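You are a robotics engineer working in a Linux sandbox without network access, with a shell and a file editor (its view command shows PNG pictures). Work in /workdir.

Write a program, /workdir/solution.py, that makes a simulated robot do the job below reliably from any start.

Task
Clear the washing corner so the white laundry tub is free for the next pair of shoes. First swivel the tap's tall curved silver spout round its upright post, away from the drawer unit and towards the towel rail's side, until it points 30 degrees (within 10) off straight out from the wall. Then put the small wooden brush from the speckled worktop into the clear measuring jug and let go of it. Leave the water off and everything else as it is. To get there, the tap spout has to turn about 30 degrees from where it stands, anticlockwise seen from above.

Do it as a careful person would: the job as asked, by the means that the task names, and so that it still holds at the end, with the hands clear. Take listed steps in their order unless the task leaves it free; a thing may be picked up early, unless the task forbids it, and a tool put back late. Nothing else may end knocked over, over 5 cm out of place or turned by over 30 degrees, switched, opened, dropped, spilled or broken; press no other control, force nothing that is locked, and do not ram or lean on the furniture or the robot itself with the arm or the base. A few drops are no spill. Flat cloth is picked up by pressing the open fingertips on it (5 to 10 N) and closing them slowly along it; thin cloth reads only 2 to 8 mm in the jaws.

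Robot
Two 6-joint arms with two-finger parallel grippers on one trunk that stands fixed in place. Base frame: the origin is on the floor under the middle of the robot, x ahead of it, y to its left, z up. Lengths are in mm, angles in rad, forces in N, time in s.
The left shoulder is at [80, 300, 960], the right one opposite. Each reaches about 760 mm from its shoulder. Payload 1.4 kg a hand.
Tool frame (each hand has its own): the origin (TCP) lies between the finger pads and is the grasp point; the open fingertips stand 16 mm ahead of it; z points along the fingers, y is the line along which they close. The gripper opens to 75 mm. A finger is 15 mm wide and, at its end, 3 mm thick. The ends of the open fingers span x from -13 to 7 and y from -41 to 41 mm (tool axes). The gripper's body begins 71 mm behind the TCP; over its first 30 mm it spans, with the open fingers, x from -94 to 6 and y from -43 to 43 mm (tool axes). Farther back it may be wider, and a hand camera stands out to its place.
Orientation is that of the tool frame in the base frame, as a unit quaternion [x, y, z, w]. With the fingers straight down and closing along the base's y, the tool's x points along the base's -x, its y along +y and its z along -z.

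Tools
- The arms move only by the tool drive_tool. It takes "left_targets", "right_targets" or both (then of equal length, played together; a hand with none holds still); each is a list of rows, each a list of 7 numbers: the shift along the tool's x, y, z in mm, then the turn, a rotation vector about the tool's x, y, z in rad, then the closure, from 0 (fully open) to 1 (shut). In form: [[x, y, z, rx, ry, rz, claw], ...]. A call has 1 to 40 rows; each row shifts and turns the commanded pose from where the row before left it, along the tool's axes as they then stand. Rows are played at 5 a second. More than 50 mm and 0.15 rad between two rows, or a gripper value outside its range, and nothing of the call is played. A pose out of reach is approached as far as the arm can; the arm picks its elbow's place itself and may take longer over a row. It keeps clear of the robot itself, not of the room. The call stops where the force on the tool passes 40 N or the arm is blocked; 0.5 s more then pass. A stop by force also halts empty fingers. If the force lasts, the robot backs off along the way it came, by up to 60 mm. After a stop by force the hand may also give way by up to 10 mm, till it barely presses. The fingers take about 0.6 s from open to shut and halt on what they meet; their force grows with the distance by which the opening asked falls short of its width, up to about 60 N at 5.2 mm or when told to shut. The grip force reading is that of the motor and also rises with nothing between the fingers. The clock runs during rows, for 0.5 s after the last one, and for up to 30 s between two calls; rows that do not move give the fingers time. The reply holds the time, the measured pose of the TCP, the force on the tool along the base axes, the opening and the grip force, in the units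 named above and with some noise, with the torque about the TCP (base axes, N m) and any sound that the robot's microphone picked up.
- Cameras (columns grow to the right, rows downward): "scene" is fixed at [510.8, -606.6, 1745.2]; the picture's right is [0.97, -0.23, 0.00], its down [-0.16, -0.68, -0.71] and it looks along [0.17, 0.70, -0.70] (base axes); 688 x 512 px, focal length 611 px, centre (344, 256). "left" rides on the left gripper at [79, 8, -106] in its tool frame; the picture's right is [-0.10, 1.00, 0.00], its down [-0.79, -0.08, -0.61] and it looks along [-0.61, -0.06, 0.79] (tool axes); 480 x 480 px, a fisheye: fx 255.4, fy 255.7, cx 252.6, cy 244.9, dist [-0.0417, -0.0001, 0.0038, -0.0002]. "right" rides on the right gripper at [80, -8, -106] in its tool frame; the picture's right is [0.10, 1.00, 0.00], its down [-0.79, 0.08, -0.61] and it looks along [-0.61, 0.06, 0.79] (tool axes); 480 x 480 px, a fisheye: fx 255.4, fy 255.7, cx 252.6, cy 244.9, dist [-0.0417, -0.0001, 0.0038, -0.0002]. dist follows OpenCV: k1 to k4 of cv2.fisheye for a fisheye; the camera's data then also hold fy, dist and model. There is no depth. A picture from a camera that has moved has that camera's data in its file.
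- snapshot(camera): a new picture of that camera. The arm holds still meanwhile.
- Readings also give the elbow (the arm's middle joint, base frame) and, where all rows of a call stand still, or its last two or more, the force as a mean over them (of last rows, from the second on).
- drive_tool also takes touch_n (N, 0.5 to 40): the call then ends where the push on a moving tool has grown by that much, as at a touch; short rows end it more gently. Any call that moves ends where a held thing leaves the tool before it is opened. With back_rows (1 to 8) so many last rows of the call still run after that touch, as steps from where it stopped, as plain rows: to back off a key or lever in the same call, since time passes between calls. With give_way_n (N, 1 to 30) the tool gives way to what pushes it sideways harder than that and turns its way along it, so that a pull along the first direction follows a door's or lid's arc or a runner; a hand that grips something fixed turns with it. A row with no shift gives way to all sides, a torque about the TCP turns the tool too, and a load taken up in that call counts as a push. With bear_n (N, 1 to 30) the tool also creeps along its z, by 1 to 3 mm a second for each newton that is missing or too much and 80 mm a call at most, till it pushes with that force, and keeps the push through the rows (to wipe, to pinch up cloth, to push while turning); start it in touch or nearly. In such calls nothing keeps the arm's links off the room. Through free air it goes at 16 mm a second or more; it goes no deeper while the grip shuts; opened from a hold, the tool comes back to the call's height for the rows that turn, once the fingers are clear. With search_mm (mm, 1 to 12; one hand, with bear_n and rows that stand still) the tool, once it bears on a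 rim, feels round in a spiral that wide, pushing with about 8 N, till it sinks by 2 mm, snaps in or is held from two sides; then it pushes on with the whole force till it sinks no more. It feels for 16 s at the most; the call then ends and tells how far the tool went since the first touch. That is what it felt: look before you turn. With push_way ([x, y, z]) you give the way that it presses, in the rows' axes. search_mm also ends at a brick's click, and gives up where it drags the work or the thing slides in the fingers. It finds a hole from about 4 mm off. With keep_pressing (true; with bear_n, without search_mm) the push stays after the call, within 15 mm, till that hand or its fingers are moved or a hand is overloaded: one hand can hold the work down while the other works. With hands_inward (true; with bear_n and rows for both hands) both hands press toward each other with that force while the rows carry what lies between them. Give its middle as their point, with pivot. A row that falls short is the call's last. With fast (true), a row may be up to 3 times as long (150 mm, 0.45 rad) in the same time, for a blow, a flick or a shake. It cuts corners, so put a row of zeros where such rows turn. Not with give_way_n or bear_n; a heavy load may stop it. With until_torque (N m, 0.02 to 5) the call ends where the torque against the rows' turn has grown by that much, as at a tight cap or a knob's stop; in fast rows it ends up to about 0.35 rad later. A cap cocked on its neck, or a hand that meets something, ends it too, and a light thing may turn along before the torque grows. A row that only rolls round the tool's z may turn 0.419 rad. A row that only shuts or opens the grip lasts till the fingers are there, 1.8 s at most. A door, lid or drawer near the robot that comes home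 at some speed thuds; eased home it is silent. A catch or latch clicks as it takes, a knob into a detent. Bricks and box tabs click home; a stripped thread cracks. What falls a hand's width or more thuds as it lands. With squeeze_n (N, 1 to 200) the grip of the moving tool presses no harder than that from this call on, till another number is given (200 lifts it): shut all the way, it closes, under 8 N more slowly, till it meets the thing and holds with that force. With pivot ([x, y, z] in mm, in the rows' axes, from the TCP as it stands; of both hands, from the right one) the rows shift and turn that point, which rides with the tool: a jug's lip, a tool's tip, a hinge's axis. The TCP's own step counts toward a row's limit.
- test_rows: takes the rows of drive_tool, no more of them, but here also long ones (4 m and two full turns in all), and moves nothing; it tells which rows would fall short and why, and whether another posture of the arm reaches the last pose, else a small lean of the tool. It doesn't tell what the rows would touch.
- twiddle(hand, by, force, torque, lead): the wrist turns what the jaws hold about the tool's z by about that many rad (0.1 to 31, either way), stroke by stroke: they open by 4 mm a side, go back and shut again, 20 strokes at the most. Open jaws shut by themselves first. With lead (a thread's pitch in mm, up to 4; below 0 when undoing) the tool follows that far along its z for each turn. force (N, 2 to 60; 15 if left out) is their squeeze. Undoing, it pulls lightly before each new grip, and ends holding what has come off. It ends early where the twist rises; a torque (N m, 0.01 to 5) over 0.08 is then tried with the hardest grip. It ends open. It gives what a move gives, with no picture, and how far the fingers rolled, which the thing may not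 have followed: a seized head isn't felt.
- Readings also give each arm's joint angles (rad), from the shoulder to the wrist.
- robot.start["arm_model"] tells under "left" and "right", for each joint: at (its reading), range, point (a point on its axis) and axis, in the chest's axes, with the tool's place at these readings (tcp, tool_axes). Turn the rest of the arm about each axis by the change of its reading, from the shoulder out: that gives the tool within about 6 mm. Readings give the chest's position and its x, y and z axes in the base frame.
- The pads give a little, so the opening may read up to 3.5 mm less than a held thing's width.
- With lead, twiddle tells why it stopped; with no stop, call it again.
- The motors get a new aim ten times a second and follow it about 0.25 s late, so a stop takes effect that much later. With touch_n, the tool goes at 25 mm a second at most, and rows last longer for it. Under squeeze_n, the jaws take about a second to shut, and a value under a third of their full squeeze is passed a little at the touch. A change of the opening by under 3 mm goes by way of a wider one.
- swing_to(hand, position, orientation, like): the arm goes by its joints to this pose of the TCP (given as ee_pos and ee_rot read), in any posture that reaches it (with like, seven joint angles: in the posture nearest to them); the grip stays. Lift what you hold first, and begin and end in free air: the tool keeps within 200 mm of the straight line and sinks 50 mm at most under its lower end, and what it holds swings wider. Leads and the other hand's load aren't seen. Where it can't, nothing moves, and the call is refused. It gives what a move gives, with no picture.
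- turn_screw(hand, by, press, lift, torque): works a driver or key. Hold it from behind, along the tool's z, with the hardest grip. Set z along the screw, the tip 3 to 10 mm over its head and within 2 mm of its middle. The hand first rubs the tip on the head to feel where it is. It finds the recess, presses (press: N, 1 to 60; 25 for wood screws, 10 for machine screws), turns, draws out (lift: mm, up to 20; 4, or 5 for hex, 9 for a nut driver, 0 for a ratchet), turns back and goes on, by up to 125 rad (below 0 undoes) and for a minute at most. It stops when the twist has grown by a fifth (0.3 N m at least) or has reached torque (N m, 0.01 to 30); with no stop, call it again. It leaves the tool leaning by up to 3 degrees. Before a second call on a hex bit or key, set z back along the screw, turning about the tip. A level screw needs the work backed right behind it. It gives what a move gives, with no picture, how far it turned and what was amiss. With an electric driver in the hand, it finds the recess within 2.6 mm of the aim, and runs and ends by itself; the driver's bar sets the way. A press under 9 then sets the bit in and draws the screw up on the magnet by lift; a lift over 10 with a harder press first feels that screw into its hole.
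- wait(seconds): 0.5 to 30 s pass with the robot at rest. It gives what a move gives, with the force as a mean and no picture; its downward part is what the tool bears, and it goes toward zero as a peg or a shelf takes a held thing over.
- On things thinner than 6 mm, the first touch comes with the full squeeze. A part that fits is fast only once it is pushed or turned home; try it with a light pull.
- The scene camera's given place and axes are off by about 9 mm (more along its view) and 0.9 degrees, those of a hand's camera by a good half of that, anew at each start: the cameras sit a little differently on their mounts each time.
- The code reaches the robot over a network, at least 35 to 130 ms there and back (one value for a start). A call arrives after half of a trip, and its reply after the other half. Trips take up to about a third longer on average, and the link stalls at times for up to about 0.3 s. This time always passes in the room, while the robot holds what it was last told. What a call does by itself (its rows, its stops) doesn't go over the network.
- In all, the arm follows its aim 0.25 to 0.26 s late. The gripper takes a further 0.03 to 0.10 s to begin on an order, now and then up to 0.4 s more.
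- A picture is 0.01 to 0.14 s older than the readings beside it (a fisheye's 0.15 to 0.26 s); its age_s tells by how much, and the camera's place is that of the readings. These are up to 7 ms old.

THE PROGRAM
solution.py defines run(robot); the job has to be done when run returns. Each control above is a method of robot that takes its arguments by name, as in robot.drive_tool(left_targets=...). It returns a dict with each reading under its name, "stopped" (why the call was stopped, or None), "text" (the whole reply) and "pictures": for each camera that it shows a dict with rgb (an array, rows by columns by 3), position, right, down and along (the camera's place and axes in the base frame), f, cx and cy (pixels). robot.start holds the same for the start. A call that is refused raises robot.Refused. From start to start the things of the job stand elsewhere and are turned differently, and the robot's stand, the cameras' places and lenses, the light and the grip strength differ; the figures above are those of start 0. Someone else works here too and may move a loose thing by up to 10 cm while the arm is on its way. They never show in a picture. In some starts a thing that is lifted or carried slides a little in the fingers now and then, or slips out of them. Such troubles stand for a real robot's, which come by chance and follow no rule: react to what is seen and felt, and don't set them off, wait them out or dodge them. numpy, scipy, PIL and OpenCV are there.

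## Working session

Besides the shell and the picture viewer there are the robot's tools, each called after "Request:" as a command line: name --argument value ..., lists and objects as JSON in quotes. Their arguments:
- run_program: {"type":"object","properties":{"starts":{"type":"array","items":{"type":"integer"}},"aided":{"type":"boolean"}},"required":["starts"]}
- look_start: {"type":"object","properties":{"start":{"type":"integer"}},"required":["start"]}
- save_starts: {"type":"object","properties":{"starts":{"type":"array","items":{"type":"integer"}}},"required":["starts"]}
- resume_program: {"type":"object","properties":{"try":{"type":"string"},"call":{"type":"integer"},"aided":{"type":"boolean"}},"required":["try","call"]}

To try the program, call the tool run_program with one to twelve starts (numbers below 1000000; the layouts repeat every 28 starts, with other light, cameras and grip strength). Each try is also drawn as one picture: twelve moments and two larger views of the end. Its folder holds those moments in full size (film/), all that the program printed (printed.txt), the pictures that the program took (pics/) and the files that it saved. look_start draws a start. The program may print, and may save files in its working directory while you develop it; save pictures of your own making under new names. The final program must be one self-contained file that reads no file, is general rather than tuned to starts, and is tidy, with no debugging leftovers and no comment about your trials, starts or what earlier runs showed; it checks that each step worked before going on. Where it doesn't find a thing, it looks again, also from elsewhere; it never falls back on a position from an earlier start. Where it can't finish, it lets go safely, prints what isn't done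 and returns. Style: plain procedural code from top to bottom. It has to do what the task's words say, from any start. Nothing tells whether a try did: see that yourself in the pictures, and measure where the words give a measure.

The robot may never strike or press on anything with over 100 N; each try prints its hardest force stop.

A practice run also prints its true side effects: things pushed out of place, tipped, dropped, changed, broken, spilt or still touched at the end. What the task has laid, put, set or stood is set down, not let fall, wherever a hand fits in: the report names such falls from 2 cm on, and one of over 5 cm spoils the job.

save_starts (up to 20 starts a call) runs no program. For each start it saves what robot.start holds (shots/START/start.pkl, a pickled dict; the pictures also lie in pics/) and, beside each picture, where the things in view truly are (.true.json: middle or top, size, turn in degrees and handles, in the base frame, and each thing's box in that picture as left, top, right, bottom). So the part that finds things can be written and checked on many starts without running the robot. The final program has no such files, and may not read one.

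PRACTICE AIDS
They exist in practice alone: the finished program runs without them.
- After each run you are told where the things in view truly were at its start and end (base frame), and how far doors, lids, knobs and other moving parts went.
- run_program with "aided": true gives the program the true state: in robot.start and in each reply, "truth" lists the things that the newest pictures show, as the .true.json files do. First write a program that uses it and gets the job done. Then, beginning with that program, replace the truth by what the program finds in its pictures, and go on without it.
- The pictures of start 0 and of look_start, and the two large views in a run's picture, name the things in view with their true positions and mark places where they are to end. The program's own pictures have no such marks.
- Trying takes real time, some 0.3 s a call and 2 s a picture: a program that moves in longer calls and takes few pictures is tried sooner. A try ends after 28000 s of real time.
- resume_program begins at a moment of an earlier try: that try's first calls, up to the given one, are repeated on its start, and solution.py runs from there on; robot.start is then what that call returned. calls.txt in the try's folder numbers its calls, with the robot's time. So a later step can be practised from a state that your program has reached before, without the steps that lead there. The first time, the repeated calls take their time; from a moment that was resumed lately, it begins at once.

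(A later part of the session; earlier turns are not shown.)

```bash
cd /workdir && sed -n 700,1100p dev/main.py; cat dev/harness.py dev/build.sh dev/brief.py
```

```text
    if np.percentile(np.abs(outline_miss(view, outline, brush)), 90) > 4.5:
        brush = fit_brush([(view, outline)], brush, view['tool'][:3, :3], [12, 1.5, 6, 3, 8, 3])[0]
        hand['grip'] = np.linalg.inv(view['tool']) @ brush
    return True


# ---------------------------------------------------------------- the worktop

def map_worktop(front_view, side_view, room):
    """Note the worktop's front and side edges, from its speckle, and the dark things that stand on it."""
    xs, ys = np.arange(400, 900, 2), np.arange(-200, 560, 2)
    cells = combinations(xs, ys, [room['top']]).reshape(len(xs), len(ys), 3)

    def from_above(view):
        shade = np.nan_to_num(sample(view, np.log(view['rgb'].mean(2) + 10), cells)).astype(np.float32)
        shade = cv2.GaussianBlur(shade, (0, 0), 0.8)
        return shade, np.log(np.abs(cv2.Sobel(shade, -1, 1, 1)) + 0.003)

    def steepest_rise(profile):
        return 12 + np.convolve(profile, np.r_[np.ones(12), -np.ones(12)], 'valid').argmax()

    shade, speckle = from_above(front_view)
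    middle = np.abs(ys - front_view['tool'][1, 3]) < 100
    front = steepest_rise(np.median(speckle[:80, middle], 1))
    side = steepest_rise(np.median(from_above(side_view)[1][front + 15:front + 90, ys < room['jug'][1] + 30], 0))
    dark = cv2.medianBlur(shade, 5) < np.median(shade[front:front + 100, middle]) - 0.65
    patch = brush_patch(front_view)
    ignored = front_view['hidden'] | (patch is not None and grown(patch, 15))
    dark &= sample(front_view, ignored.astype(float), cells) == 0
    dark[:front + 10] = dark[:, :side + 15] = False
    room.update({'front': xs[front] + 12, 'side': ys[side] + 5, 'corner': np.array([xs[0], ys[0]]),
                 'free': 2 * distance_transform_edt(~opened(dark, 4))})


def clearance(room, points, hollow=False):
    """How far the nearest of the points stays from the jug and the other things on the worktop."""
    x, y, z = np.moveaxis((points - room['jug']) @ turn(room['handle'] * UP), -1, 0)
    beyond = np.hypot(x, y) - jug_radius(z)
    wall = np.hypot(beyond if hollow else np.maximum(beyond, 0), np.maximum(z - JUG_HEIGHT, 0))
    handle = np.max([x - HANDLE_OUT, JUG_RIM - x, np.abs(y) - 12, z - HANDLE_TOP], 0)
    cells = np.clip((points[..., :2] - room['corner']) / 2, 0, np.array(room['free'].shape) - 1).astype(int)
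    others = np.maximum(room['free'][cells[..., 0], cells[..., 1]], z - 250)
    return np.min([wall, handle, others], 0).min(-1)


def survey(robot, hand, room):
    """Look over the worktop and note where the jug stands. Gives the brush's middle and the views."""
    x, y, z = hand['points'][1]
    for places in (((380, -100, -15), (400, -260, 0), (390, 40, -30)),
                   ((360, -40, -10), (450, -200, -10), (330, -160, 10))):
        views = look_round(robot, hand, [facing([x + ahead, y + aside, z + 160], heading, 30)
                                         for ahead, aside, heading in places])
        middle = brush_middle(views)
        if middle is None:
            continue
        top = room['top']
        if top is None:
            brush = find_lying_brush(views, middle[2] - 16, 20)
            if brush is None:
                continue
            top = footing(brush)[2]
        foot, score = find_jug(views, np.array([x + 600, y - 130, top]), 250)
        if score > 5 and all(find_jug([view], foot, 0)[1] > 0.5 * score for view in views):
            room.update({'top': (top + foot[2]) / 2, 'jug': foot, 'handle': find_handle(views, foot)})
            map_worktop(views[0], views[1], room)
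            return middle, views
    return None, []


def travel(robot, hand, room, angles):
    """Go to these joint angles, lifting the hand just enough to keep it and the brush off everything."""
    holding = hand['grip'] is not None
    points = hand_points(opening(hand))
    if holding:
        points = np.concatenate([points, place(hand['grip'], BRUSH)])
    ends = tool_poses(hand, [hand['aim'], angles])
    options = []
    for height in ends[:, 2, 3].max() + np.arange(0, 250, 25):
        raised = [leaned_to_reach(hand, shifted(end, (height - end[2, 3]) * UP)) if height > end[2, 3] + 1 else stop
                  for end, stop in zip(ends, (hand['aim'], angles))]
        stops = [hand['aim'], *raised, angles]
        swept = hand_at(hand, np.array([hand['aim'], *joint_path(hand, stops, 10)]), points)
        gaps = np.minimum(clearance(room, swept), swept[..., 2].min(1) - room['top'] + 8)
        options.append((gaps.min(), stops))
        if gaps.min() > min(22, gaps[0] - 2, gaps[-1] - 2):
            break
    stops = max(options, key=lambda option: option[0])[1]
    return drive(robot, hand, joint_path(hand, stops, 20 if holding else 32))


# ---------------------------------------------------------------- moving the brush

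def pinch_turn(yaw, roll, pitch):
    """The tool's turn for a brush that lies along yaw; pitch points the fingers that way (degrees)."""
    return euler('ZXY', yaw, roll, -pitch) @ np.diag([1, -1, -1])


def pinches(ends, alongs, pitches, rolls):
    """Tool poses that pinch a brush lying at the origin along x, and how awkward each of them is."""
    end, along, pitch, roll = combinations(ends, alongs, pitches, rolls).T
    rotation = pinch_turn(end, roll, pitch)
    frames = pose(rotation, along[:, None] * level(np.radians(end)) - rotation @ FINGERTIPS)
    lowest = place(frames, hand_points(PICK_OPENING))[..., 2].min(1)
    frames = shifted(frames, -lowest[:, None] * UP)
    upper_tip = place(frames, FINGERTIPS + [[0, -17, 0], [0, 17, 0]])[..., 2].max(1)
    return frames, np.abs(roll) + 3 * np.maximum(upper_tip - 10, 0), along, pitch


def end_pinches(pitches, rolls):
    """Pinches near one end, which let the brush hang upright when the hand leans over the jug."""
    frames, cost, _, pitch = pinches([0, 180], [-22], pitches, rolls)
    return frames, cost + 0.7 * np.abs(pitch - 22)


def pinch_costs(hand, room, targets, cost):
    """The costs raised where the hand comes near anything or the arm stretches, and endless out of reach."""
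    angles, reached = solve(hand, targets)
    reached &= solve(hand, shifted(targets, 20 * UP), 0.04)[1]
    gap = clearance(room, hand_at(hand, angles, hand_points(PICK_OPENING)))
    cost = cost + 2 * np.maximum(20 - gap, 0) + 10 * np.maximum(5 - gap, 0) + 25 * np.maximum(0.75 - angles[:, 2], 0)
    return np.where(reached, cost, np.inf)


def footing(brush):
    """The point of the worktop under the lying brush's middle."""
    return np.r_[brush[:2, 3], place(brush, BRUSH)[:, 2].min()]


def followed(target, brush, latest):
    """The tool pose moved along with the lying brush, from one pose of it to its latest."""
    twist = (bearing(latest[:3, 0]) - bearing(brush[:3, 0]) + np.pi / 2) % np.pi - np.pi / 2
    return pose(turn(twist * UP), footing(latest)) @ shifted(target, -footing(brush))


def plan_pinch(hand, room, brush, patience):
    """The best pinch of the lying brush and whether it is one by the end, or (None, False)."""
    ground = pose(turn(bearing(brush[:3, 0]) * UP), footing(brush))
    frames, cost = end_pinches(np.arange(-10, 31, 4), steps(24, 4))
    cost = pinch_costs(hand, room, ground @ frames, cost)
    if cost.min() < patience:
        return ground @ frames[cost.argmin()], True
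    frames, cost, along, pitch = pinches([0, 180], [-22, -5, 10, 24], np.arange(-50, 31, 4), steps(35, 5))
    cost = pinch_costs(hand, room, ground @ frames, cost + 0.3 * np.abs(along - 5) + 0.2 * np.abs(pitch))
    return (ground @ frames[cost.argmin()] if cost.min() < 150 else None), False


def pick_up(robot, hand, watcher, room, brush, patience):
    """Take the brush, checking from close by where it lies. Tells whether it is held well, near its end."""
    set_opening(robot, hand, PICK_OPENING)
    for _ in range(3):
        planned, by_end = plan_pinch(hand, room, brush, patience)
        if planned is None or not travel(robot, hand, room, leaned_to_reach(hand, shifted(planned, 55 * UP))):
            return False
        latest = find_lying_brush([look(robot, hand)], room['top'], 5)
        if latest is None or jug_moved(robot, watcher, room):
            return False
        target, brush = followed(planned, brush, latest), latest
        if np.abs((target - planned) * [70, 70, 70, 1]).max() < 14:
            break
    else:
        return False
    if not approach(robot, hand, [shifted(target, 22 * UP)]):
        return False
    latest = confirm_brush(look(robot, hand), brush)
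    if latest is None:
        return False
    target = followed(target, brush, latest)
    approach(robot, hand, [shifted(target, 8 * UP), target, target])
    set_opening(robot, hand, 0)
    grip = np.linalg.inv(tool_pose(hand)) @ latest
    hand['grip'] = shifted(grip, [0, -grip[1, 3], 0])
    move(robot, hand, shifted(tool_pose(hand), 30 * UP))
    if not check_grip(hand, look(robot, hand)):
        return False
    return by_end and abs((hand['grip'][:3, 3] - FINGERTIPS) @ hand['grip'][:3, 0]) < 31


def plan_set_down(hand, room):
    """The tool pose that lays the held brush on a free spot where its end is easy to take, or None."""
    grip, here = hand['grip'], tool_pose(hand)[:3, 3]
    spots = combinations(room['front'] + np.arange(40, 120, 12), room['side'] + np.arange(50, 400, 25),
                         [room['top']], [-120, -105, -90, -75, -60])
    spots[:, 3] += np.degrees(outward(hand, spots[:, :3]))
    grounds = pose(turn(np.radians(spots[:, 3:]) * UP), spots[:, :3])
    corners = place(grounds, BRUSH + 17 * UP)
    inside = np.minimum(corners[..., 0] - room['front'], corners[..., 1] - room['side']).min(1)
    free = (inside > 18) & (clearance(room, corners) > 25)
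    if not free.any():
        return None
    grounds = grounds[free]
    cost = 0.03 * np.linalg.norm(spots[free, :3] - here, axis=1) + 0.4 * np.maximum(40 - inside[free], 0)

    frames, awkward = end_pinches([12, 22], steps(16, 8))
    retakes = pinch_costs(hand, room, (grounds[:, None] @ frames).reshape(-1, 4, 4), np.tile(awkward, len(grounds)))
    cost += np.minimum(retakes.reshape(len(grounds), -1).min(1), 100)

    along = grip[:3, 0] * np.sign(grip[0, 0])
    end, roll = combinations([0, 180], steps(16, 8)).T
    rotation = pinch_turn(end, roll, np.degrees(np.arctan2(along[2], along[0])))
    frames = pose(rotation, -rotation @ grip[:3, 3])
    lowest = place(frames, np.concatenate([place(grip, BRUSH), hand_points(PICK_OPENING)]))[..., 2].min(1)
    targets = (grounds[:, None] @ shifted(frames, (2 - lowest[:, None]) * UP)).reshape(-1, 4, 4)
    cost = pinch_costs(hand, room, targets, (cost[:, None] + 0.6 * np.abs(roll)).ravel())
    return targets[cost.argmin()] if np.isfinite(cost.min()) else None


def set_down(robot, hand, room, fallback):
    """Lay the held brush on the worktop: on a handier spot, else with the fallback pose."""
    target = plan_set_down(hand, room)
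    if target is None:
        target = fallback
    for _ in range(2):
        if (travel(robot, hand, room, solve(hand, shifted(target, 20 * UP), PLAY_MARGIN)[0][0])
                or opening(hand) < 20):
            break
    if opening(hand) > 20:
        approach(robot, hand, [shifted(target, 8 * UP), target, target])
    set_opening(robot, hand, PICK_OPENING)


def plan_lowering(hand, room):
    """The tool poses over and in the jug that bring the held brush nearest to its floor, or None."""
    foot, brush, fingers = room['jug'], place(hand['grip'], BRUSH), hand_points(RELEASE_OPENING)
    middle = hand['grip'][:3, 3]
    best, plan = 0, None
    for swing in steps(30, 15):
        heading = outward(hand, foot) + np.radians(swing)
        above = facing(foot, np.degrees(heading), np.arange(40, 111, 2))
        above = shifted(above, -above[:, :3, :3] @ middle)
        above = shifted(above, (foot[2] + JUG_HEIGHT + 22 - place(above, brush)[..., 2].min(1))[:, None] * UP)
        upright = np.abs((above @ hand['grip'])[:, 2, 0]) * solve(hand, above)[1]
        if upright.max() < 0.7:
            continue
        above = above[upright.argmax()]
        lean, past, height = combinations(np.arange(40, 109, 4), np.arange(-48, 43, 6),
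                                          JUG_HEIGHT + np.arange(-50, 31, 4)).T
        inside = facing(foot + past[:, None] * level(heading) + height[:, None] * UP, np.degrees(heading), lean)
        spare = np.full(len(inside), 12.0)
        for share in np.linspace(1, 0.1, 10):
            frames = between(above, inside, share)
            spare = np.min([spare, clearance(room, place(frames, brush), True) - 9,
                            2 * (clearance(room, place(frames, fingers), True) - 5)], 0)
            inside, spare = inside[spare > 0], spare[spare > 0]
        if not len(inside):
            continue
        fall = place(inside, brush)[..., 2].min(1) - foot[2]
        merit = (100 - fall + 1.5 * spare - 0.15 * abs(swing)) * (fall > 12) * solve(hand, inside)[1]
        if merit.max() > best:
            best, plan = merit.max(), (above, inside[merit.argmax()])
    return plan


def lower_into_jug(robot, hand, watcher, room):
    """Carry the brush over the jug, lower it in and let go. It stays in the jaws if that cannot be done."""
    for _ in range(5):
        foot = np.r_[room['jug'][:2], room['top']]
        heading = outward(hand, foot)
        short = np.clip(foot[0] - room['front'] - 70, 30, 130)
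        lookout = facing(foot - short * level(heading) + (JUG_HEIGHT + 115) * UP, np.degrees(heading), 36)
        travel(robot, hand, room, leaned_to_reach(hand, lookout))
        room['watched'], view = look(robot, watcher), look(robot, hand)
        seen, score = find_jug([view], foot, 130)
        if not check_grip(hand, view) or score < 4:
            return
        room['jug'] = seen
        if np.linalg.norm(seen - foot) > 25:
            room['handle'] = find_handle([view], seen)
            watch_jug(robot, watcher, room)
            continue
        grip, plan = hand['grip'], plan_lowering(hand, room)
        if plan is None:
            return
        above, inside = plan
        arrived = travel(robot, hand, room, solve(hand, above)[0][0])
        if not check_grip(hand, look(robot, hand)):
            return
        if not arrived or hand['grip'] is not grip or jug_moved(robot, watcher, room):
            continue
        if approach(robot, hand, [between(above, inside, share) for share in (0.1, 0.5, 0.85, 1)]):
            set_opening(robot, hand, RELEASE_OPENING)
            robot.wait(seconds=1)
        move(robot, hand, above, 15)
        if hand['grip'] is None:
            return


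def put_brush_in_jug(robot, hand, watcher):
    """Work at it till the pictures show the brush in the jug. Tells whether they do."""
    room = {'top': None, 'alarm': 0.08}
    for attempt in range(9):
        middle, views = survey(robot, hand, room)
        if middle is None:
            print('The brush and the jug are not both to be seen.')
            return False
        if np.linalg.norm((middle - room['jug'])[:2]) < JUG_FOOT:
            return middle[2] < room['jug'][2] + JUG_HEIGHT
        if attempt == 8 or middle[2] < room['top'] - 60:
            return False
        watch_jug(robot, watcher, room)
        brush = find_lying_brush(views, room['top'], 5)
        by_end = brush is not None and pick_up(robot, hand, watcher, room, brush, 28 + 8 * attempt)
        taken_at = shifted(tool_pose(hand), -22 * UP)
        if by_end:
            lower_into_jug(robot, hand, watcher, room)
        if hand['grip'] is not None:
            set_down(robot, hand, room, taken_at)
        if hand['claw'] == 1:
            set_opening(robot, hand, PICK_OPENING)
        here = tool_pose(hand)
        travel(robot, hand, room, leaned_to_reach(hand, shifted(here, (room['top'] + 240 - here[2, 3]) * UP)))


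def run(robot):
    left, right = make_hand(robot.start, 'left'), make_hand(robot.start, 'right')
    parked = {}
    for hand in (right, left):
        parked[hand['name']] = leaned_to_reach(hand, shifted(tool_pose(hand), 150 * UP))
        glide(robot, hand, parked[hand['name']])
        calibrate_camera(robot, hand)
    if not swivel_spout(robot, right):
        print('Not done: the spout is not at its goal, and the brush is not in the jug.')
    elif not put_brush_in_jug(robot, left, right):
        print('Not done: the brush is not in the jug.')
    else:
        print('Done: the spout is turned and the brush is in the jug.')
    for hand in (right, left):
        glide(robot, hand, parked[hand['name']])


# ======== dev harness
import pickle, traceback, time, sys
np.set_printoptions(precision=1, suppress=True, linewidth=200)
LOG = []; OUT = []; TRUTH = {}
def say(*a): OUT.append(' '.join(str(x) for x in a))
def _axis(t):
    a = np.radians(t['yaw']); return np.r_[np.array(t['centre'][:2]) - 14.4 * np.array([np.cos(a), np.sin(a)]), t['foot_top_z'][0]]
class _Robot:
    def __init__(s, r): s.r = r; s.start = r.start; s.Refused = r.Refused; LOG.append(('start', {}, r.start)); s.note(r.start)
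    def note(s, out):
        for t in out.get('truth', []) or []:
            o = TRUTH.get(t['name']); TRUTH[t['name']] = t
            key = lambda t: (t.get('centre'), t.get('yaw'), t.get('tilt'), t.get('now'))
            if o is None and t['name'] in ('suede brush', 'measuring jug') or o is not None and key(o) != key(t): say('      TRUTH', t['name'], *key(t))
    def __getattr__(s, n):
        def f(**k):
            out = getattr(s.r, n)(**k); LOG.append((n, k, out))
            if n == 'drive_tool':
                h = 'left' if 'left_targets' in k else 'right'
                say('   #%d' % (len(LOG) - 1), out['time_s'], h[0], len(k[h + '_targets']), np.round(out[h + '_ee_pos']), 'F', np.round(out[h + '_wrist_force']), 'o', out[h + '_opening'], out['stopped'] or '', *[(x, out[x]) for x in out if 'sound' in x or 'heard' in x or 'out of reach' in x])
            else: say('   #%d' % (len(LOG) - 1), n, k)
            s.note(out); return out
        return f
def _wrap(name, show):
    fn = globals()[name]
    def g(*a, **k):
        t0 = time.process_time(); r = fn(*a, **k)
        try: say(name, '%.1fs' % (time.process_time() - t0), show(r, *a))
        except Exception as e: say(name, 'show failed', repr(e))
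        return r
    globals()[name] = g
def _T(n): return TRUTH.get(n)
def _fmt(*a): return ' '.join(str(x) for x in a)
def _spout(r, *a):
    t = _T('tap spout')
    return None if r is None else _fmt(r * [1, 1, 1, 57.3], 'err', t and (r - np.r_[t['pivot'], np.radians(t['now'])]) * [1, 1, 1, 57.3])
def _brush(r, *a):
    t = _T('suede brush')
    if r is None: return None
    y = np.degrees(bearing(r[:3, 0]))
    return _fmt(r[:3, 3], '%.0f' % y, 'up %.1f' % r[2, 2], 'err', t and (r[:3, 3] - t['centre'], round((y - t['yaw'] + 90) % 180 - 90, 1)))
def _jug(r, views, near, reach):
    t = _T('measuring jug'); return _fmt(len(views), reach, r[0], '%.1f' % r[1], 'err', t and r[0] - _axis(t))
def _tool(f): return _fmt(f[:3, 3], 'z', np.round(f[:3, 2] * 100), 'x', np.round(f[:3, 0] * 100))
def _grip(r, hand, view):
    g = hand['grip']; t = _T('suede brush')
    if g is None: return r
    a = g[:3, 0] * np.sign(g[0, 0])
    return _fmt(g[:3, 3], 't %.0f' % np.degrees(np.arctan2(a[2], a[0])), 'world err', t and (view['tool'] @ g)[:3, 3] - t['centre'], 'offs', np.degrees(hand['offsets']))
_wrap('confirm_brush', _brush); _wrap('find_spout', _spout); _wrap('find_lying_brush', _brush); _wrap('find_jug', _jug); _wrap('check_grip', _grip)
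_wrap('jug_moved', lambda r, *a: r)
_wrap('mount_shift', lambda r, *a: r); _wrap('brush_middle', lambda r, *a: r)
_wrap('find_handle', lambda r, *a: _fmt('%.0f' % np.degrees(r), _T('measuring jug') and _T('measuring jug')['yaw'] % 360))
_wrap('map_worktop', lambda r, v, w, room: _fmt(room['front'], room['side'], '%.1f' % room['top']))
_wrap('plan_pinch', lambda r, *a: _fmt(r[0] is not None and _tool(r[0]), r[1]))
_wrap('plan_set_down', lambda r, *a: r is not None and _tool(r))
_wrap('plan_lowering', lambda r, hand, room: r is not None and _fmt(_tool(r[1]), 'from', r[0][2, 3].round(), 'fall', (place(r[1] @ hand['grip'], BRUSH)[:, 2].min() - room['jug'][2] - 4).round()))
_print = print
def print(*a): say('>>', *a); _print(*a)
_run = run
def run(robot):
    try: _run(_Robot(robot))
    except Exception: say(traceback.format_exc()); _print(traceback.format_exc()[-900:])
    pickle.dump(LOG, open('log.pkl', 'wb')); open('out.txt', 'w').write('\n'.join(OUT) + '\n')
cd /workdir; cat dev/main.py dev/harness.py > solution.py
import sys,re,glob
for d in sys.argv[1:]:
    print('=====',d)
    for l in open(d+'/out.txt'):
        l=l.rstrip().replace('np.float64','').replace('array','')
        if re.match(r'\s+#',l) and not re.search(r' o [\d.]+ \S',l): continue
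        if re.match(r'find_jug \S+ 1 0 ',l) or 'TRUTH suede' in l or 'TRUTH tap' in l or l.startswith('brush_middle'): continue
        print(re.sub(r' +',' ',l)[:170])
```

```bash
cd /workdir && sh dev/build.sh && python3 -c "import ast;ast.parse(open('solution.py').read())" && echo ok
```

```text
ok
```

Request:
run_program --starts '[57,65,67,68,69,70]' --aided true

```text
start 57: the program ran to its end; ended at 118 s after 67 calls; force stops 0; side effects: none; picture: runs/012_start57/film.png
truly, at the start (base frame, mm): tap spout middle [917.0, -300.0, 1130.0], turned to 0.0 degrees (shut 0.0, open 60.0); suede brush middle [506.0, 140.0, 885.0], turned 90.0 degrees; measuring jug middle [705.0, 151.0, 942.0], turned -132.0 degrees; kettle switch middle [623.0, 369.0, 908.0], turned to 0.0 degrees (shut 0.0, open 14.0); top drawer middle [692.0, 310.0, 744.0], slid to 0.0 (shut 0.0, open 445.0); kettle base middle [679.0, 466.0, 881.0], turned -60.0 degrees; kettle middle [695.0, 438.0, 984.0], turned -60.0 degrees; kettle lid middle [681.0, 463.0, 1085.0], turned to -0.0 degrees (shut 0.0, open 82.0); second drawer middle [692.0, 310.0, 609.0], slid to 0.0 (shut 0.0, open 445.0)
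truly, at the end (base frame, mm): tap spout middle [926.0, -336.0, 1130.0], turned to 27.6 degrees (shut 0.0, open 60.0); suede brush middle [710.0, 160.0, 908.0], turned 165.0 degrees; measuring jug middle [705.0, 151.0, 942.0], turned -132.0 degrees; kettle switch middle [623.0, 369.0, 908.0], turned to 0.0 degrees (shut 0.0, open 14.0); kettle lid middle [681.0, 463.0, 1085.0], turned to -0.0 degrees (shut 0.0, open 82.0); kettle middle [695.0, 438.0, 984.0], turned -60.0 degrees; kettle base middle [679.0, 466.0, 881.0], turned -60.0 degrees; top drawer middle [692.0, 310.0, 744.0], slid to 0.0 (shut 0.0, open 445.0)
truly, parts that move: tap spout turns from 0 (shut) to 60 (open) degrees: 0 at the start, 0 to 27.6 on the way, 27.6 at the end; kettle switch turns from 0 (shut) to 14 (open) degrees: 0 at the start, 0 to 0 on the way, 0 at the end; top drawer slides from 0 (shut) to 445 (open) mm: 0 at the start, 0 to 0 on the way, 0 at the end; kettle lid turns from 0 (shut) to 82 (open) degrees: -0 at the start, -0 to -0 on the way, -0 at the end; second drawer slides from 0 (shut) to 445 (open) mm: 0 at the start, 0 to 0 on the way, 0 at the end; hot tap turns from 0 (shut) to 85 (open) degrees: 0 at the start, 0 to 0 on the way, 0 at the end; cold tap turns from 0 (shut) to 85 (open) degrees: -0 at the start, -0 to -0 on the way, -0 at the end
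The spout stands at 0 degrees.
The spout stands at 28 degrees.
Done: the spout is turned and the brush is in the jug.

start 65: the program ran to its end; ended at 167 s after 93 calls; force stops 0; side effects: none; picture: runs/012_start65/film.png
truly, at the start (base frame, mm): tap spout middle [917.0, -300.0, 1130.0], turned to 0.0 degrees (shut 0.0, open 60.0); suede brush middle [520.0, 70.0, 885.0], turned -180.0 degrees; measuring jug middle [722.0, 167.0, 942.0], turned -87.0 degrees; kettle base middle [679.0, 466.0, 881.0], turned -60.0 degrees; top drawer middle [692.0, 310.0, 744.0], slid to 0.0 (shut 0.0, open 445.0); kettle middle [695.0, 438.0, 984.0], turned -60.0 degrees; kettle lid middle [681.0, 463.0, 1085.0], turned to -0.0 degrees (shut 0.0, open 82.0); second drawer middle [692.0, 310.0, 609.0], slid to 0.0 (shut 0.0, open 445.0)
truly, at the end (base frame, mm): tap spout middle [926.0, -337.0, 1130.0], turned to 28.0 degrees (shut 0.0, open 60.0); suede brush middle [702.0, 185.0, 919.0], turned 174.0 degrees; measuring jug middle [720.0, 167.0, 942.0], turned -87.0 degrees; kettle switch middle [623.0, 369.0, 908.0], turned to 0.0 degrees (shut 0.0, open 14.0); kettle lid middle [681.0, 463.0, 1085.0], turned to -0.0 degrees (shut 0.0, open 82.0); kettle middle [695.0, 438.0, 984.0], turned -60.0 degrees; kettle base middle [679.0, 466.0, 881.0], turned -60.0 degrees; top drawer middle [692.0, 310.0, 744.0], slid to 0.0 (shut 0.0, open 445.0)
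truly, parts that move: tap spout turns from 0 (shut) to 60 (open) degrees: 0 at the start, 0 to 28 on the way, 28 at the end; top drawer slides from 0 (shut) to 445 (open) mm: 0 at the start, 0 to 0 on the way, 0 at the end; kettle lid turns from 0 (shut) to 82 (open) degrees: -0 at the start, -0 to -0 on the way, -0 at the end; second drawer slides from 0 (shut) to 445 (open) mm: 0 at the start, 0 to 0 on the way, 0 at the end; kettle switch turns from 0 (shut) to 14 (open) degrees: 0 at the start, 0 to 0 on the way, 0 at the end; hot tap turns from 0 (shut) to 85 (open) degrees: 0 at the start, 0 to 0 on the way, 0 at the end; cold tap turns from 0 (shut) to 85 (open) degrees: -0 at the start, -0 to -0 on the way, -0 at the end
The spout stands at 0 degrees.
The spout stands at 28 degrees.
Done: the spout is turned and the brush is in the jug.

start 67: the program ran to its end; ended at 118 s after 68 calls; force stops 0; side effects: none; picture: runs/012_start67/film.png
truly, at the start (base frame, mm): tap spout middle [917.0, -350.0, 1130.0], turned to 0.0 degrees (shut 0.0, open 60.0); suede brush middle [521.0, 119.0, 885.0], turned -76.0 degrees; measuring jug middle [668.0, 43.0, 942.0], turned 99.0 degrees; kettle switch middle [623.0, 319.0, 908.0], turned to 0.0 degrees (shut 0.0, open 14.0); kettle base middle [679.0, 416.0, 881.0], turned -60.0 degrees; kettle middle [695.0, 388.0, 984.0], turned -60.0 degrees; top drawer middle [692.0, 260.0, 744.0], slid to 0.0 (shut 0.0, open 445.0); second drawer middle [692.0, 260.0, 609.0], slid to 0.0 (shut 0.0, open 445.0)
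truly, at the end (base frame, mm): tap spout middle [926.0, -387.0, 1130.0], turned to 28.4 degrees (shut 0.0, open 60.0); suede brush middle [664.0, 46.0, 922.0], turned -78.0 degrees; measuring jug middle [666.0, 44.0, 942.0], turned 98.0 degrees; kettle switch middle [623.0, 319.0, 908.0], turned to 0.0 degrees (shut 0.0, open 14.0); kettle lid middle [681.0, 413.0, 1085.0], turned to -0.0 degrees (shut 0.0, open 82.0); kettle middle [695.0, 388.0, 984.0], turned -60.0 degrees; kettle base middle [679.0, 416.0, 881.0], turned -60.0 degrees; top drawer middle [692.0, 260.0, 744.0], slid to 0.0 (shut 0.0, open 445.0)
truly, parts that move: tap spout turns from 0 (shut) to 60 (open) degrees: 0 at the start, 0 to 28.4 on the way, 28.4 at the end; kettle switch turns from 0 (shut) to 14 (open) degrees: 0 at the start, 0 to 0 on the way, 0 at the end; top drawer slides from 0 (shut) to 445 (open) mm: 0 at the start, 0 to 0 on the way, 0 at the end; second drawer slides from 0 (shut) to 445 (open) mm: 0 at the start, 0 to 0 on the way, 0 at the end; kettle lid turns from 0 (shut) to 82 (open) degrees: -0 at the start, -0 to -0 on the way, -0 at the end; hot tap turns from 0 (shut) to 85 (open) degrees: 0 at the start, 0 to 0 on the way, 0 at the end; cold tap turns from 0 (shut) to 85 (open) degrees: -0 at the start, -0 to -0 on the way, -0 at the end
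The spout stands at 0 degrees.
The spout stands at 29 degrees.
Done: the spout is turned and the brush is in the jug.

start 68: the program ran to its end; ended at 118 s after 68 calls; force stops 0; side effects: none; picture: runs/012_start68/film.png
truly, at the start (base frame, mm): tap spout middle [917.0, -300.0, 1130.0], turned to 0.0 degrees (shut 0.0, open 60.0); suede brush middle [526.0, 198.0, 885.0], turned 105.0 degrees; measuring jug middle [699.0, 83.0, 942.0], turned 135.0 degrees; kettle switch middle [623.0, 369.0, 908.0], turned to 0.0 degrees (shut 0.0, open 14.0); kettle base middle [679.0, 466.0, 881.0], turned -60.0 degrees; top drawer middle [692.0, 310.0, 744.0], slid to 0.0 (shut 0.0, open 445.0); kettle middle [695.0, 438.0, 984.0], turned -60.0 degrees; kettle lid middle [681.0, 463.0, 1085.0], turned to -0.0 degrees (shut 0.0, open 82.0); second drawer middle [692.0, 310.0, 609.0], slid to 0.0 (shut 0.0, open 445.0)
truly, at the end (base frame, mm): tap spout middle [926.0, -336.0, 1130.0], turned to 27.7 degrees (shut 0.0, open 60.0); suede brush middle [684.0, 78.0, 923.0], turned 165.0 degrees; measuring jug middle [697.0, 84.0, 942.0], turned 135.0 degrees; kettle switch middle [623.0, 369.0, 908.0], turned to 0.0 degrees (shut 0.0, open 14.0); kettle lid middle [681.0, 463.0, 1085.0], turned to -0.0 degrees (shut 0.0, open 82.0); kettle middle [695.0, 438.0, 984.0], turned -60.0 degrees; kettle base middle [679.0, 466.0, 881.0], turned -60.0 degrees; top drawer middle [692.0, 310.0, 744.0], slid to 0.0 (shut 0.0, open 445.0)
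truly, parts that move: tap spout turns from 0 (shut) to 60 (open) degrees: 0 at the start, 0 to 27.7 on the way, 27.7 at the end; kettle switch turns from 0 (shut) to 14 (open) degrees: 0 at the start, 0 to 0 on the way, 0 at the end; top drawer slides from 0 (shut) to 445 (open) mm: 0 at the start, 0 to 0 on the way, 0 at the end; kettle lid turns from 0 (shut) to 82 (open) degrees: -0 at the start, -0 to -0 on the way, -0 at the end; second drawer slides from 0 (shut) to 445 (open) mm: 0 at the start, 0 to 0 on the way, 0 at the end; hot tap turns from 0 (shut) to 85 (open) degrees: 0 at the start, 0 to 0 on the way, 0 at the end; cold tap turns from 0 (shut) to 85 (open) degrees: -0 at the start, -0 to -0 on the way, -0 at the end
The spout stands at 0 degrees.
The spout stands at 28 degrees.
Done: the spout is turned and the brush is in the jug.

start 69: the program ran to its end; ended at 165 s after 92 calls; force stops 0; side effects: none; picture: runs/012_start69/film.png
truly, at the start (base frame, mm): tap spout middle [917.0, -300.0, 1130.0], turned to 0.0 degrees (shut 0.0, open 60.0); suede brush middle [520.0, 70.0, 885.0], turned -180.0 degrees; measuring jug middle [728.0, 104.0, 942.0], turned 92.0 degrees; kettle switch middle [623.0, 369.0, 908.0], turned to 0.0 degrees (shut 0.0, open 14.0); kettle base middle [679.0, 466.0, 881.0], turned -60.0 degrees; top drawer middle [692.0, 310.0, 744.0], slid to 0.0 (shut 0.0, open 445.0); kettle middle [695.0, 438.0, 984.0], turned -60.0 degrees; kettle lid middle [681.0, 463.0, 1085.0], turned to -0.0 degrees (shut 0.0, open 82.0); second drawer middle [692.0, 310.0, 609.0], slid to 0.0 (shut 0.0, open 445.0)
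truly, at the end (base frame, mm): tap spout middle [925.0, -335.0, 1130.0], turned to 26.7 degrees (shut 0.0, open 60.0); suede brush middle [714.0, 89.0, 917.0], turned 157.0 degrees; measuring jug middle [728.0, 103.0, 942.0], turned 92.0 degrees; kettle switch middle [623.0, 369.0, 908.0], turned to 0.0 degrees (shut 0.0, open 14.0); kettle lid middle [681.0, 463.0, 1085.0], turned to -0.0 degrees (shut 0.0, open 82.0); kettle middle [695.0, 438.0, 984.0], turned -60.0 degrees; kettle base middle [679.0, 466.0, 881.0], turned -60.0 degrees; top drawer middle [692.0, 310.0, 744.0], slid to 0.0 (shut 0.0, open 445.0)
truly, parts that move: tap spout turns from 0 (shut) to 60 (open) degrees: 0 at the start, 0 to 26.7 on the way, 26.7 at the end; kettle switch turns from 0 (shut) to 14 (open) degrees: 0 at the start, 0 to 0 on the way, 0 at the end; top drawer slides from 0 (shut) to 445 (open) mm: 0 at the start, 0 to 0 on the way, 0 at the end; kettle lid turns from 0 (shut) to 82 (open) degrees: -0 at the start, -0 to -0 on the way, -0 at the end; second drawer slides from 0 (shut) to 445 (open) mm: 0 at the start, 0 to 0 on the way, 0 at the end; hot tap turns from 0 (shut) to 85 (open) degrees: 0 at the start, 0 to 0 on the way, 0 at the end; cold tap turns from 0 (shut) to 85 (open) degrees: -0 at the start, -0 to -0 on the way, -0 at the end
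The spout stands at -0 degrees.
The spout stands at 25 degrees.
Done: the spout is turned and the brush is in the jug.

start 70: the program ran to its end; ended at 164 s after 91 calls; force stops 0; side effects: none; picture: runs/012_start70/film.png
truly, at the start (base frame, mm): tap spout middle [917.0, -350.0, 1130.0], turned to 0.0 degrees (shut 0.0, open 60.0); suede brush middle [520.0, 20.0, 885.0], turned -180.0 degrees; measuring jug middle [691.0, 37.0, 942.0], turned -27.0 degrees; kettle switch middle [623.0, 319.0, 908.0], turned to 0.0 degrees (shut 0.0, open 14.0); kettle base middle [679.0, 416.0, 881.0], turned -60.0 degrees; kettle middle [695.0, 388.0, 984.0], turned -60.0 degrees; top drawer middle [692.0, 260.0, 744.0], slid to 0.0 (shut 0.0, open 445.0); kettle lid middle [681.0, 413.0, 1085.0], turned to -0.0 degrees (shut 0.0, open 82.0); second drawer middle [692.0, 260.0, 609.0], slid to 0.0 (shut 0.0, open 445.0)
truly, at the end (base frame, mm): tap spout middle [926.0, -386.0, 1130.0], turned to 27.2 degrees (shut 0.0, open 60.0); suede brush middle [672.0, 62.0, 920.0], turned 143.0 degrees; measuring jug middle [688.0, 38.0, 942.0], turned -28.0 degrees; kettle switch middle [623.0, 319.0, 908.0], turned to 0.0 degrees (shut 0.0, open 14.0); kettle lid middle [681.0, 413.0, 1085.0], turned to -0.0 degrees (shut 0.0, open 82.0); kettle middle [695.0, 388.0, 984.0], turned -60.0 degrees; kettle base middle [679.0, 416.0, 881.0], turned -60.0 degrees; top drawer middle [692.0, 260.0, 744.0], slid to 0.0 (shut 0.0, open 445.0)
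truly, parts that move: tap spout turns from 0 (shut) to 60 (open) degrees: 0 at the start, 0 to 27.2 on the way, 27.2 at the end; kettle switch turns from 0 (shut) to 14 (open) degrees: 0 at the start, 0 to 0 on the way, 0 at the end; top drawer slides from 0 (shut) to 445 (open) mm: 0 at the start, 0 to 0 on the way, 0 at the end; kettle lid turns from 0 (shut) to 82 (open) degrees: -0 at the start, -0 to -0 on the way, -0 at the end; second drawer slides from 0 (shut) to 445 (open) mm: 0 at the start, 0 to 0 on the way, 0 at the end; hot tap turns from 0 (shut) to 85 (open) degrees: 0 at the start, 0 to 0 on the way, 0 at the end; cold tap turns from 0 (shut) to 85 (open) degrees: -0 at the start, -0 to -0 on the way, -0 at the end
The spout stands at 0 degrees.
The spout stands at 27 degrees.
Done: the spout is turned and the brush is in the jug.
```

```bash
cd /workdir && python3 dev/brief.py runs/012_start70 runs/012_start67; tail -32 runs/012_start70/out.txt | cut -c1-200
```

```text
===== runs/012_start70
 TRUTH measuring jug [691.0, 37.0, 942.0] -27.0 0 None
mount_shift 0.0s [-4.4 1.9 2.5]
mount_shift 0.0s [-4.4 -0.2 -5.2]
find_spout 0.9s [ 996.1 -348.2 938.9 0. ] err [ 1.1 1.8 -11.1 0. ]
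>> The spout stands at 0 degrees.
find_spout 0.2s [ 996.1 -348.2 937.9 0. ] err [ 1.1 1.8 -12.1 0. ]
find_spout 0.8s [ 996.1 -347.2 937.9 27. ] err [ 1.1 2.8 -12.1 -0.2]
>> The spout stands at 27 degrees.
find_lying_brush 0.4s [519. 20. 885.2] 1 up 1.0 err (([-1. , -0. , 0.2]), (0.7))
find_jug 0.5s 3 250 [677.1 44. 871.4] 13.3 err [-1.1 0.5 1.4]
find_handle 0.0s 332 333.0
map_worktop 0.1s 468 -35 869.9
find_lying_brush 0.3s [519. 20. 885.3] 1 up 1.0 err (([-1. , -0. , 0.3]), (0.7))
plan_pinch 0.9s [488.1 22. 889.6] z [ 77. -10. -63.] x [-64. -14. -75.] False
find_lying_brush 0.1s [520.3 20.9 888.7] -0 up 1.0 err (([0.3, 0.9, 3.7]), (-0.5))
jug_moved 0.2s False
confirm_brush 0.1s [520.4 20.3 887.2] -1 up 1.0 err (([0.4, 0.3, 2.2]), (-0.8))
check_grip 0.1s [-15.9 0. 25.3] t -51 world err [-0.9 -0.1 2.3] offs [-0.1 -0.1 -0.1 -1.4 0.5 4.1]
plan_set_down 4.0s [514.4 91.1 894.4] z [ 46. 63. -62.] x [-37. -50. -78.]
find_jug 0.4s 3 250 [677.1 45. 871.9] 12.1 err [-1.1 1.5 1.9]
find_handle 0.0s 332 333.0
map_worktop 0.1s 464 -35 870.9
find_lying_brush 0.3s [535.6 115.3 883.7] 55 up 1.0 err (([ 0.6, 0.3, -1.3]), (1.6))
plan_pinch 0.1s [516.6 88.6 882.7] z [ 22. 31. -93.] x [54. 76. 37.] True
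find_lying_brush 0.1s [537.5 115.6 889.9] -126 up 1.0 err (([2.5, 0.6, 4.9]), (0.6))
jug_moved 0.2s False
confirm_brush 0.1s [538.2 115.3 888.2] -127 up 1.0 err (([3.2, 0.3, 3.2]), (0.2))
check_grip 0.1s [29.5 0. 12.7] t 23 world err [ 3. -0.1 3. ] offs [ 0.2 -0.1 -0.1 -1.4 0.9 4.5]
find_jug 0.1s 1 130 [680.1 45. 870.9] 15.2 err [1.9 1.5 0.9]
check_grip 0.1s [29.5 0. 12.7] t 23 world err [-0.2 2.6 -0.9] offs [ 0.3 -0.1 -0.1 -1.3 0.9 4.5]
plan_lowering 2.8s [ 691.2 40.4 1009.9] z [ 83. -34. -44.] x [-41. 17. -90.] from 1119.0 fall 53.0
check_grip 0.1s [29.5 0. 12.7] t 23 world err [-0.2 4.3 1.4] offs [ 0.2 -0.1 -0.1 -1.3 0.9 4.4]
jug_moved 0.2s False
 TRUTH measuring jug [688.0, 38.0, 942.0] -28.0 0 None
find_jug 0.4s 3 250 [673.1 47. 871.9] 12.9 err [-2.2 2.2 1.9]
find_handle 0.0s 328 332.0
map_worktop 0.1s 464 -35 871.4
>> Done: the spout is turned and the brush is in the jug.
===== runs/012_start67
 TRUTH measuring jug [668.0, 43.0, 942.0] 99.0 0 None
mount_shift 0.0s [ 8.9 -0.7 -5.7]
mount_shift 0.0s [-3.8 1.8 6.8]
find_spout 1.0s [ 996.9 -346.9 935.2 0.3] err [ 1.9 3.1 -14.8 0.3]
>> The spout stands at 0 degrees.
find_spout 0.2s [ 991.9 -347.9 937.2 0.6] err [ -3.1 2.1 -12.8 0.6]
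find_spout 0.8s [ 992.9 -344.9 935.2 28.8] err [ -2.1 5.1 -14.8 0.4]
>> The spout stands at 29 degrees.
find_lying_brush 0.3s [520.6 118.6 885.9] 104 up 1.0 err (([-0.4, -0.4, 0.9]), (-0.4))
find_jug 0.5s 3 250 [668.9 29. 871.3] 13.2 err [-1.4 0.2 1.3]
find_handle 0.0s 104 99.0
map_worktop 0.1s 466 -35 870.3
find_lying_brush 0.3s [520.6 118.6 885.9] 104 up 1.0 err (([-0.4, -0.4, 0.9]), (-0.4))
plan_pinch 0.1s [512.9 150.5 884.9] z [ 9. -36. -93.] x [ 22. -90. 37.] True
find_lying_brush 0.1s [521.2 118.4 887.1] -77 up 1.0 err (([ 0.2, -0.6, 2.1]), (-0.6))
jug_moved 0.2s False
confirm_brush 0.1s [521.2 117.9 886.6] -77 up 1.0 err (([ 0.2, -1.1, 1.6]), (-0.6))
check_grip 0.1s [29.7 0. 13.6] t 23 world err [-0.3 -1.2 2.3] offs [ 0. -0.1 -0.1 -1.6 -0.4 -1.1]
find_jug 0.1s 1 130 [671.9 28. 871.3] 12.5 err [ 1.6 -0.8 1.3]
check_grip 0.1s [29.7 0. 13.6] t 23 world err [1.2 0.8 0.8] offs [-0.1 -0.1 -0.1 -1.5 -0.3 -1.3]
plan_lowering 2.4s [ 682.9 23.1 1010.3] z [ 82. -37. -44.] x [-40. 18. -90.] from 1120.0 fall 52.0
check_grip 0.1s [29.7 0. 13.6] t 23 world err [1.2 0.9 2.3] offs [-0.1 -0.1 -0.1 -1.4 -0.4 -1.4]
jug_moved 0.2s False
 TRUTH measuring jug [666.0, 44.0, 942.0] 98.0 0 None
find_jug 0.4s 3 250 [667.9 32. 871.3] 11.8 err [-0.1 2.3 1.3]
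find_handle 0.0s 104 98.0
map_worktop 0.1s 468 -35 870.8
>> Done: the spout is turned and the brush is in the jug.
   #75 snapshot {'camera': 'right'}
jug_moved 0.2s False
   #76 135.1 l 3 [ 683.   48. 1099.] F [ 5. -3.  3.] o 32.8 
      TRUTH suede brush [681.0, 41.0, 1071.0] 144.0 95 None
   #77 137.1 l 7 [ 689.   46. 1060.] F [-5.  2. -0.] o 32.8 
      TRUTH suede brush [685.0, 40.0, 1032.0] 105.0 91 None
   #78 139.1 l 7 [ 694.   44. 1019.] F [-5.  3. -2.] o 32.8 
      TRUTH suede brush [688.0, 39.0, 990.0] -1.0 87 None
   #79 140.4 l 3 [ 696.   43. 1002.] F [-3.  1. -1.] o 32.8 
      TRUTH suede brush [690.0, 38.0, 973.0] -8.0 86 None
   #80 142.0 l 4 [ 697.   43. 1005.] F [-2.  1. -0.] o 47.8 
      TRUTH suede brush [672.0, 62.0, 920.0] 143.0 106 None
      TRUTH measuring jug [688.0, 38.0, 942.0] -28.0 0 None
   #81 wait {'seconds': 1}
   #82 146.5 l 11 [ 684.   47. 1099.] F [-0. -0. -2.] o 47.8 
   #83 147.9 l 4 [ 683.   47. 1105.] F [ 1. -0.  2.] o 47.8 
   #84 150.8 l 11 [ 465.  200. 1112.] F [ 3. -1.  2.] o 47.8 
   #85 snapshot {'camera': 'left'}
   #86 153.1 l 6 [ 481.   43. 1119.] F [-8.  6. -8.] o 47.8 
   #87 snapshot {'camera': 'left'}
   #88 156.2 l 11 [ 476.  340. 1112.] F [-1. -0. -3.] o 47.8 
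   #89 snapshot {'camera': 'left'}
brush_middle 0.1s [668.3  69.1 932.5]
find_jug 0.4s 3 250 [673.1  47.  871.9] 12.9 err [-2.2  2.2  1.9]
find_jug 0.0s 1 0 [675.1  46.  870.9] 16.0 err [-0.2  1.2  0.9]
find_jug 0.0s 1 0 [677.1  46.  870.9] 12.9 err [1.8 1.2 0.9]
find_jug 0.0s 1 0 [673.1  45.  870.9] 10.4 err [-2.2  0.2  0.9]
find_handle 0.0s 328 332.0
map_worktop 0.1s 464 -35 871.4
>> Done: the spout is turned and the brush is in the jug.
   #90 161.7 r 20 [ 399. -301. 1035.] F [-0. -0. -2.] o 75.0 
   #91 163.9 l 8 [ 400.  301. 1032.] F [5. 1. 2.] o 47.8 
```

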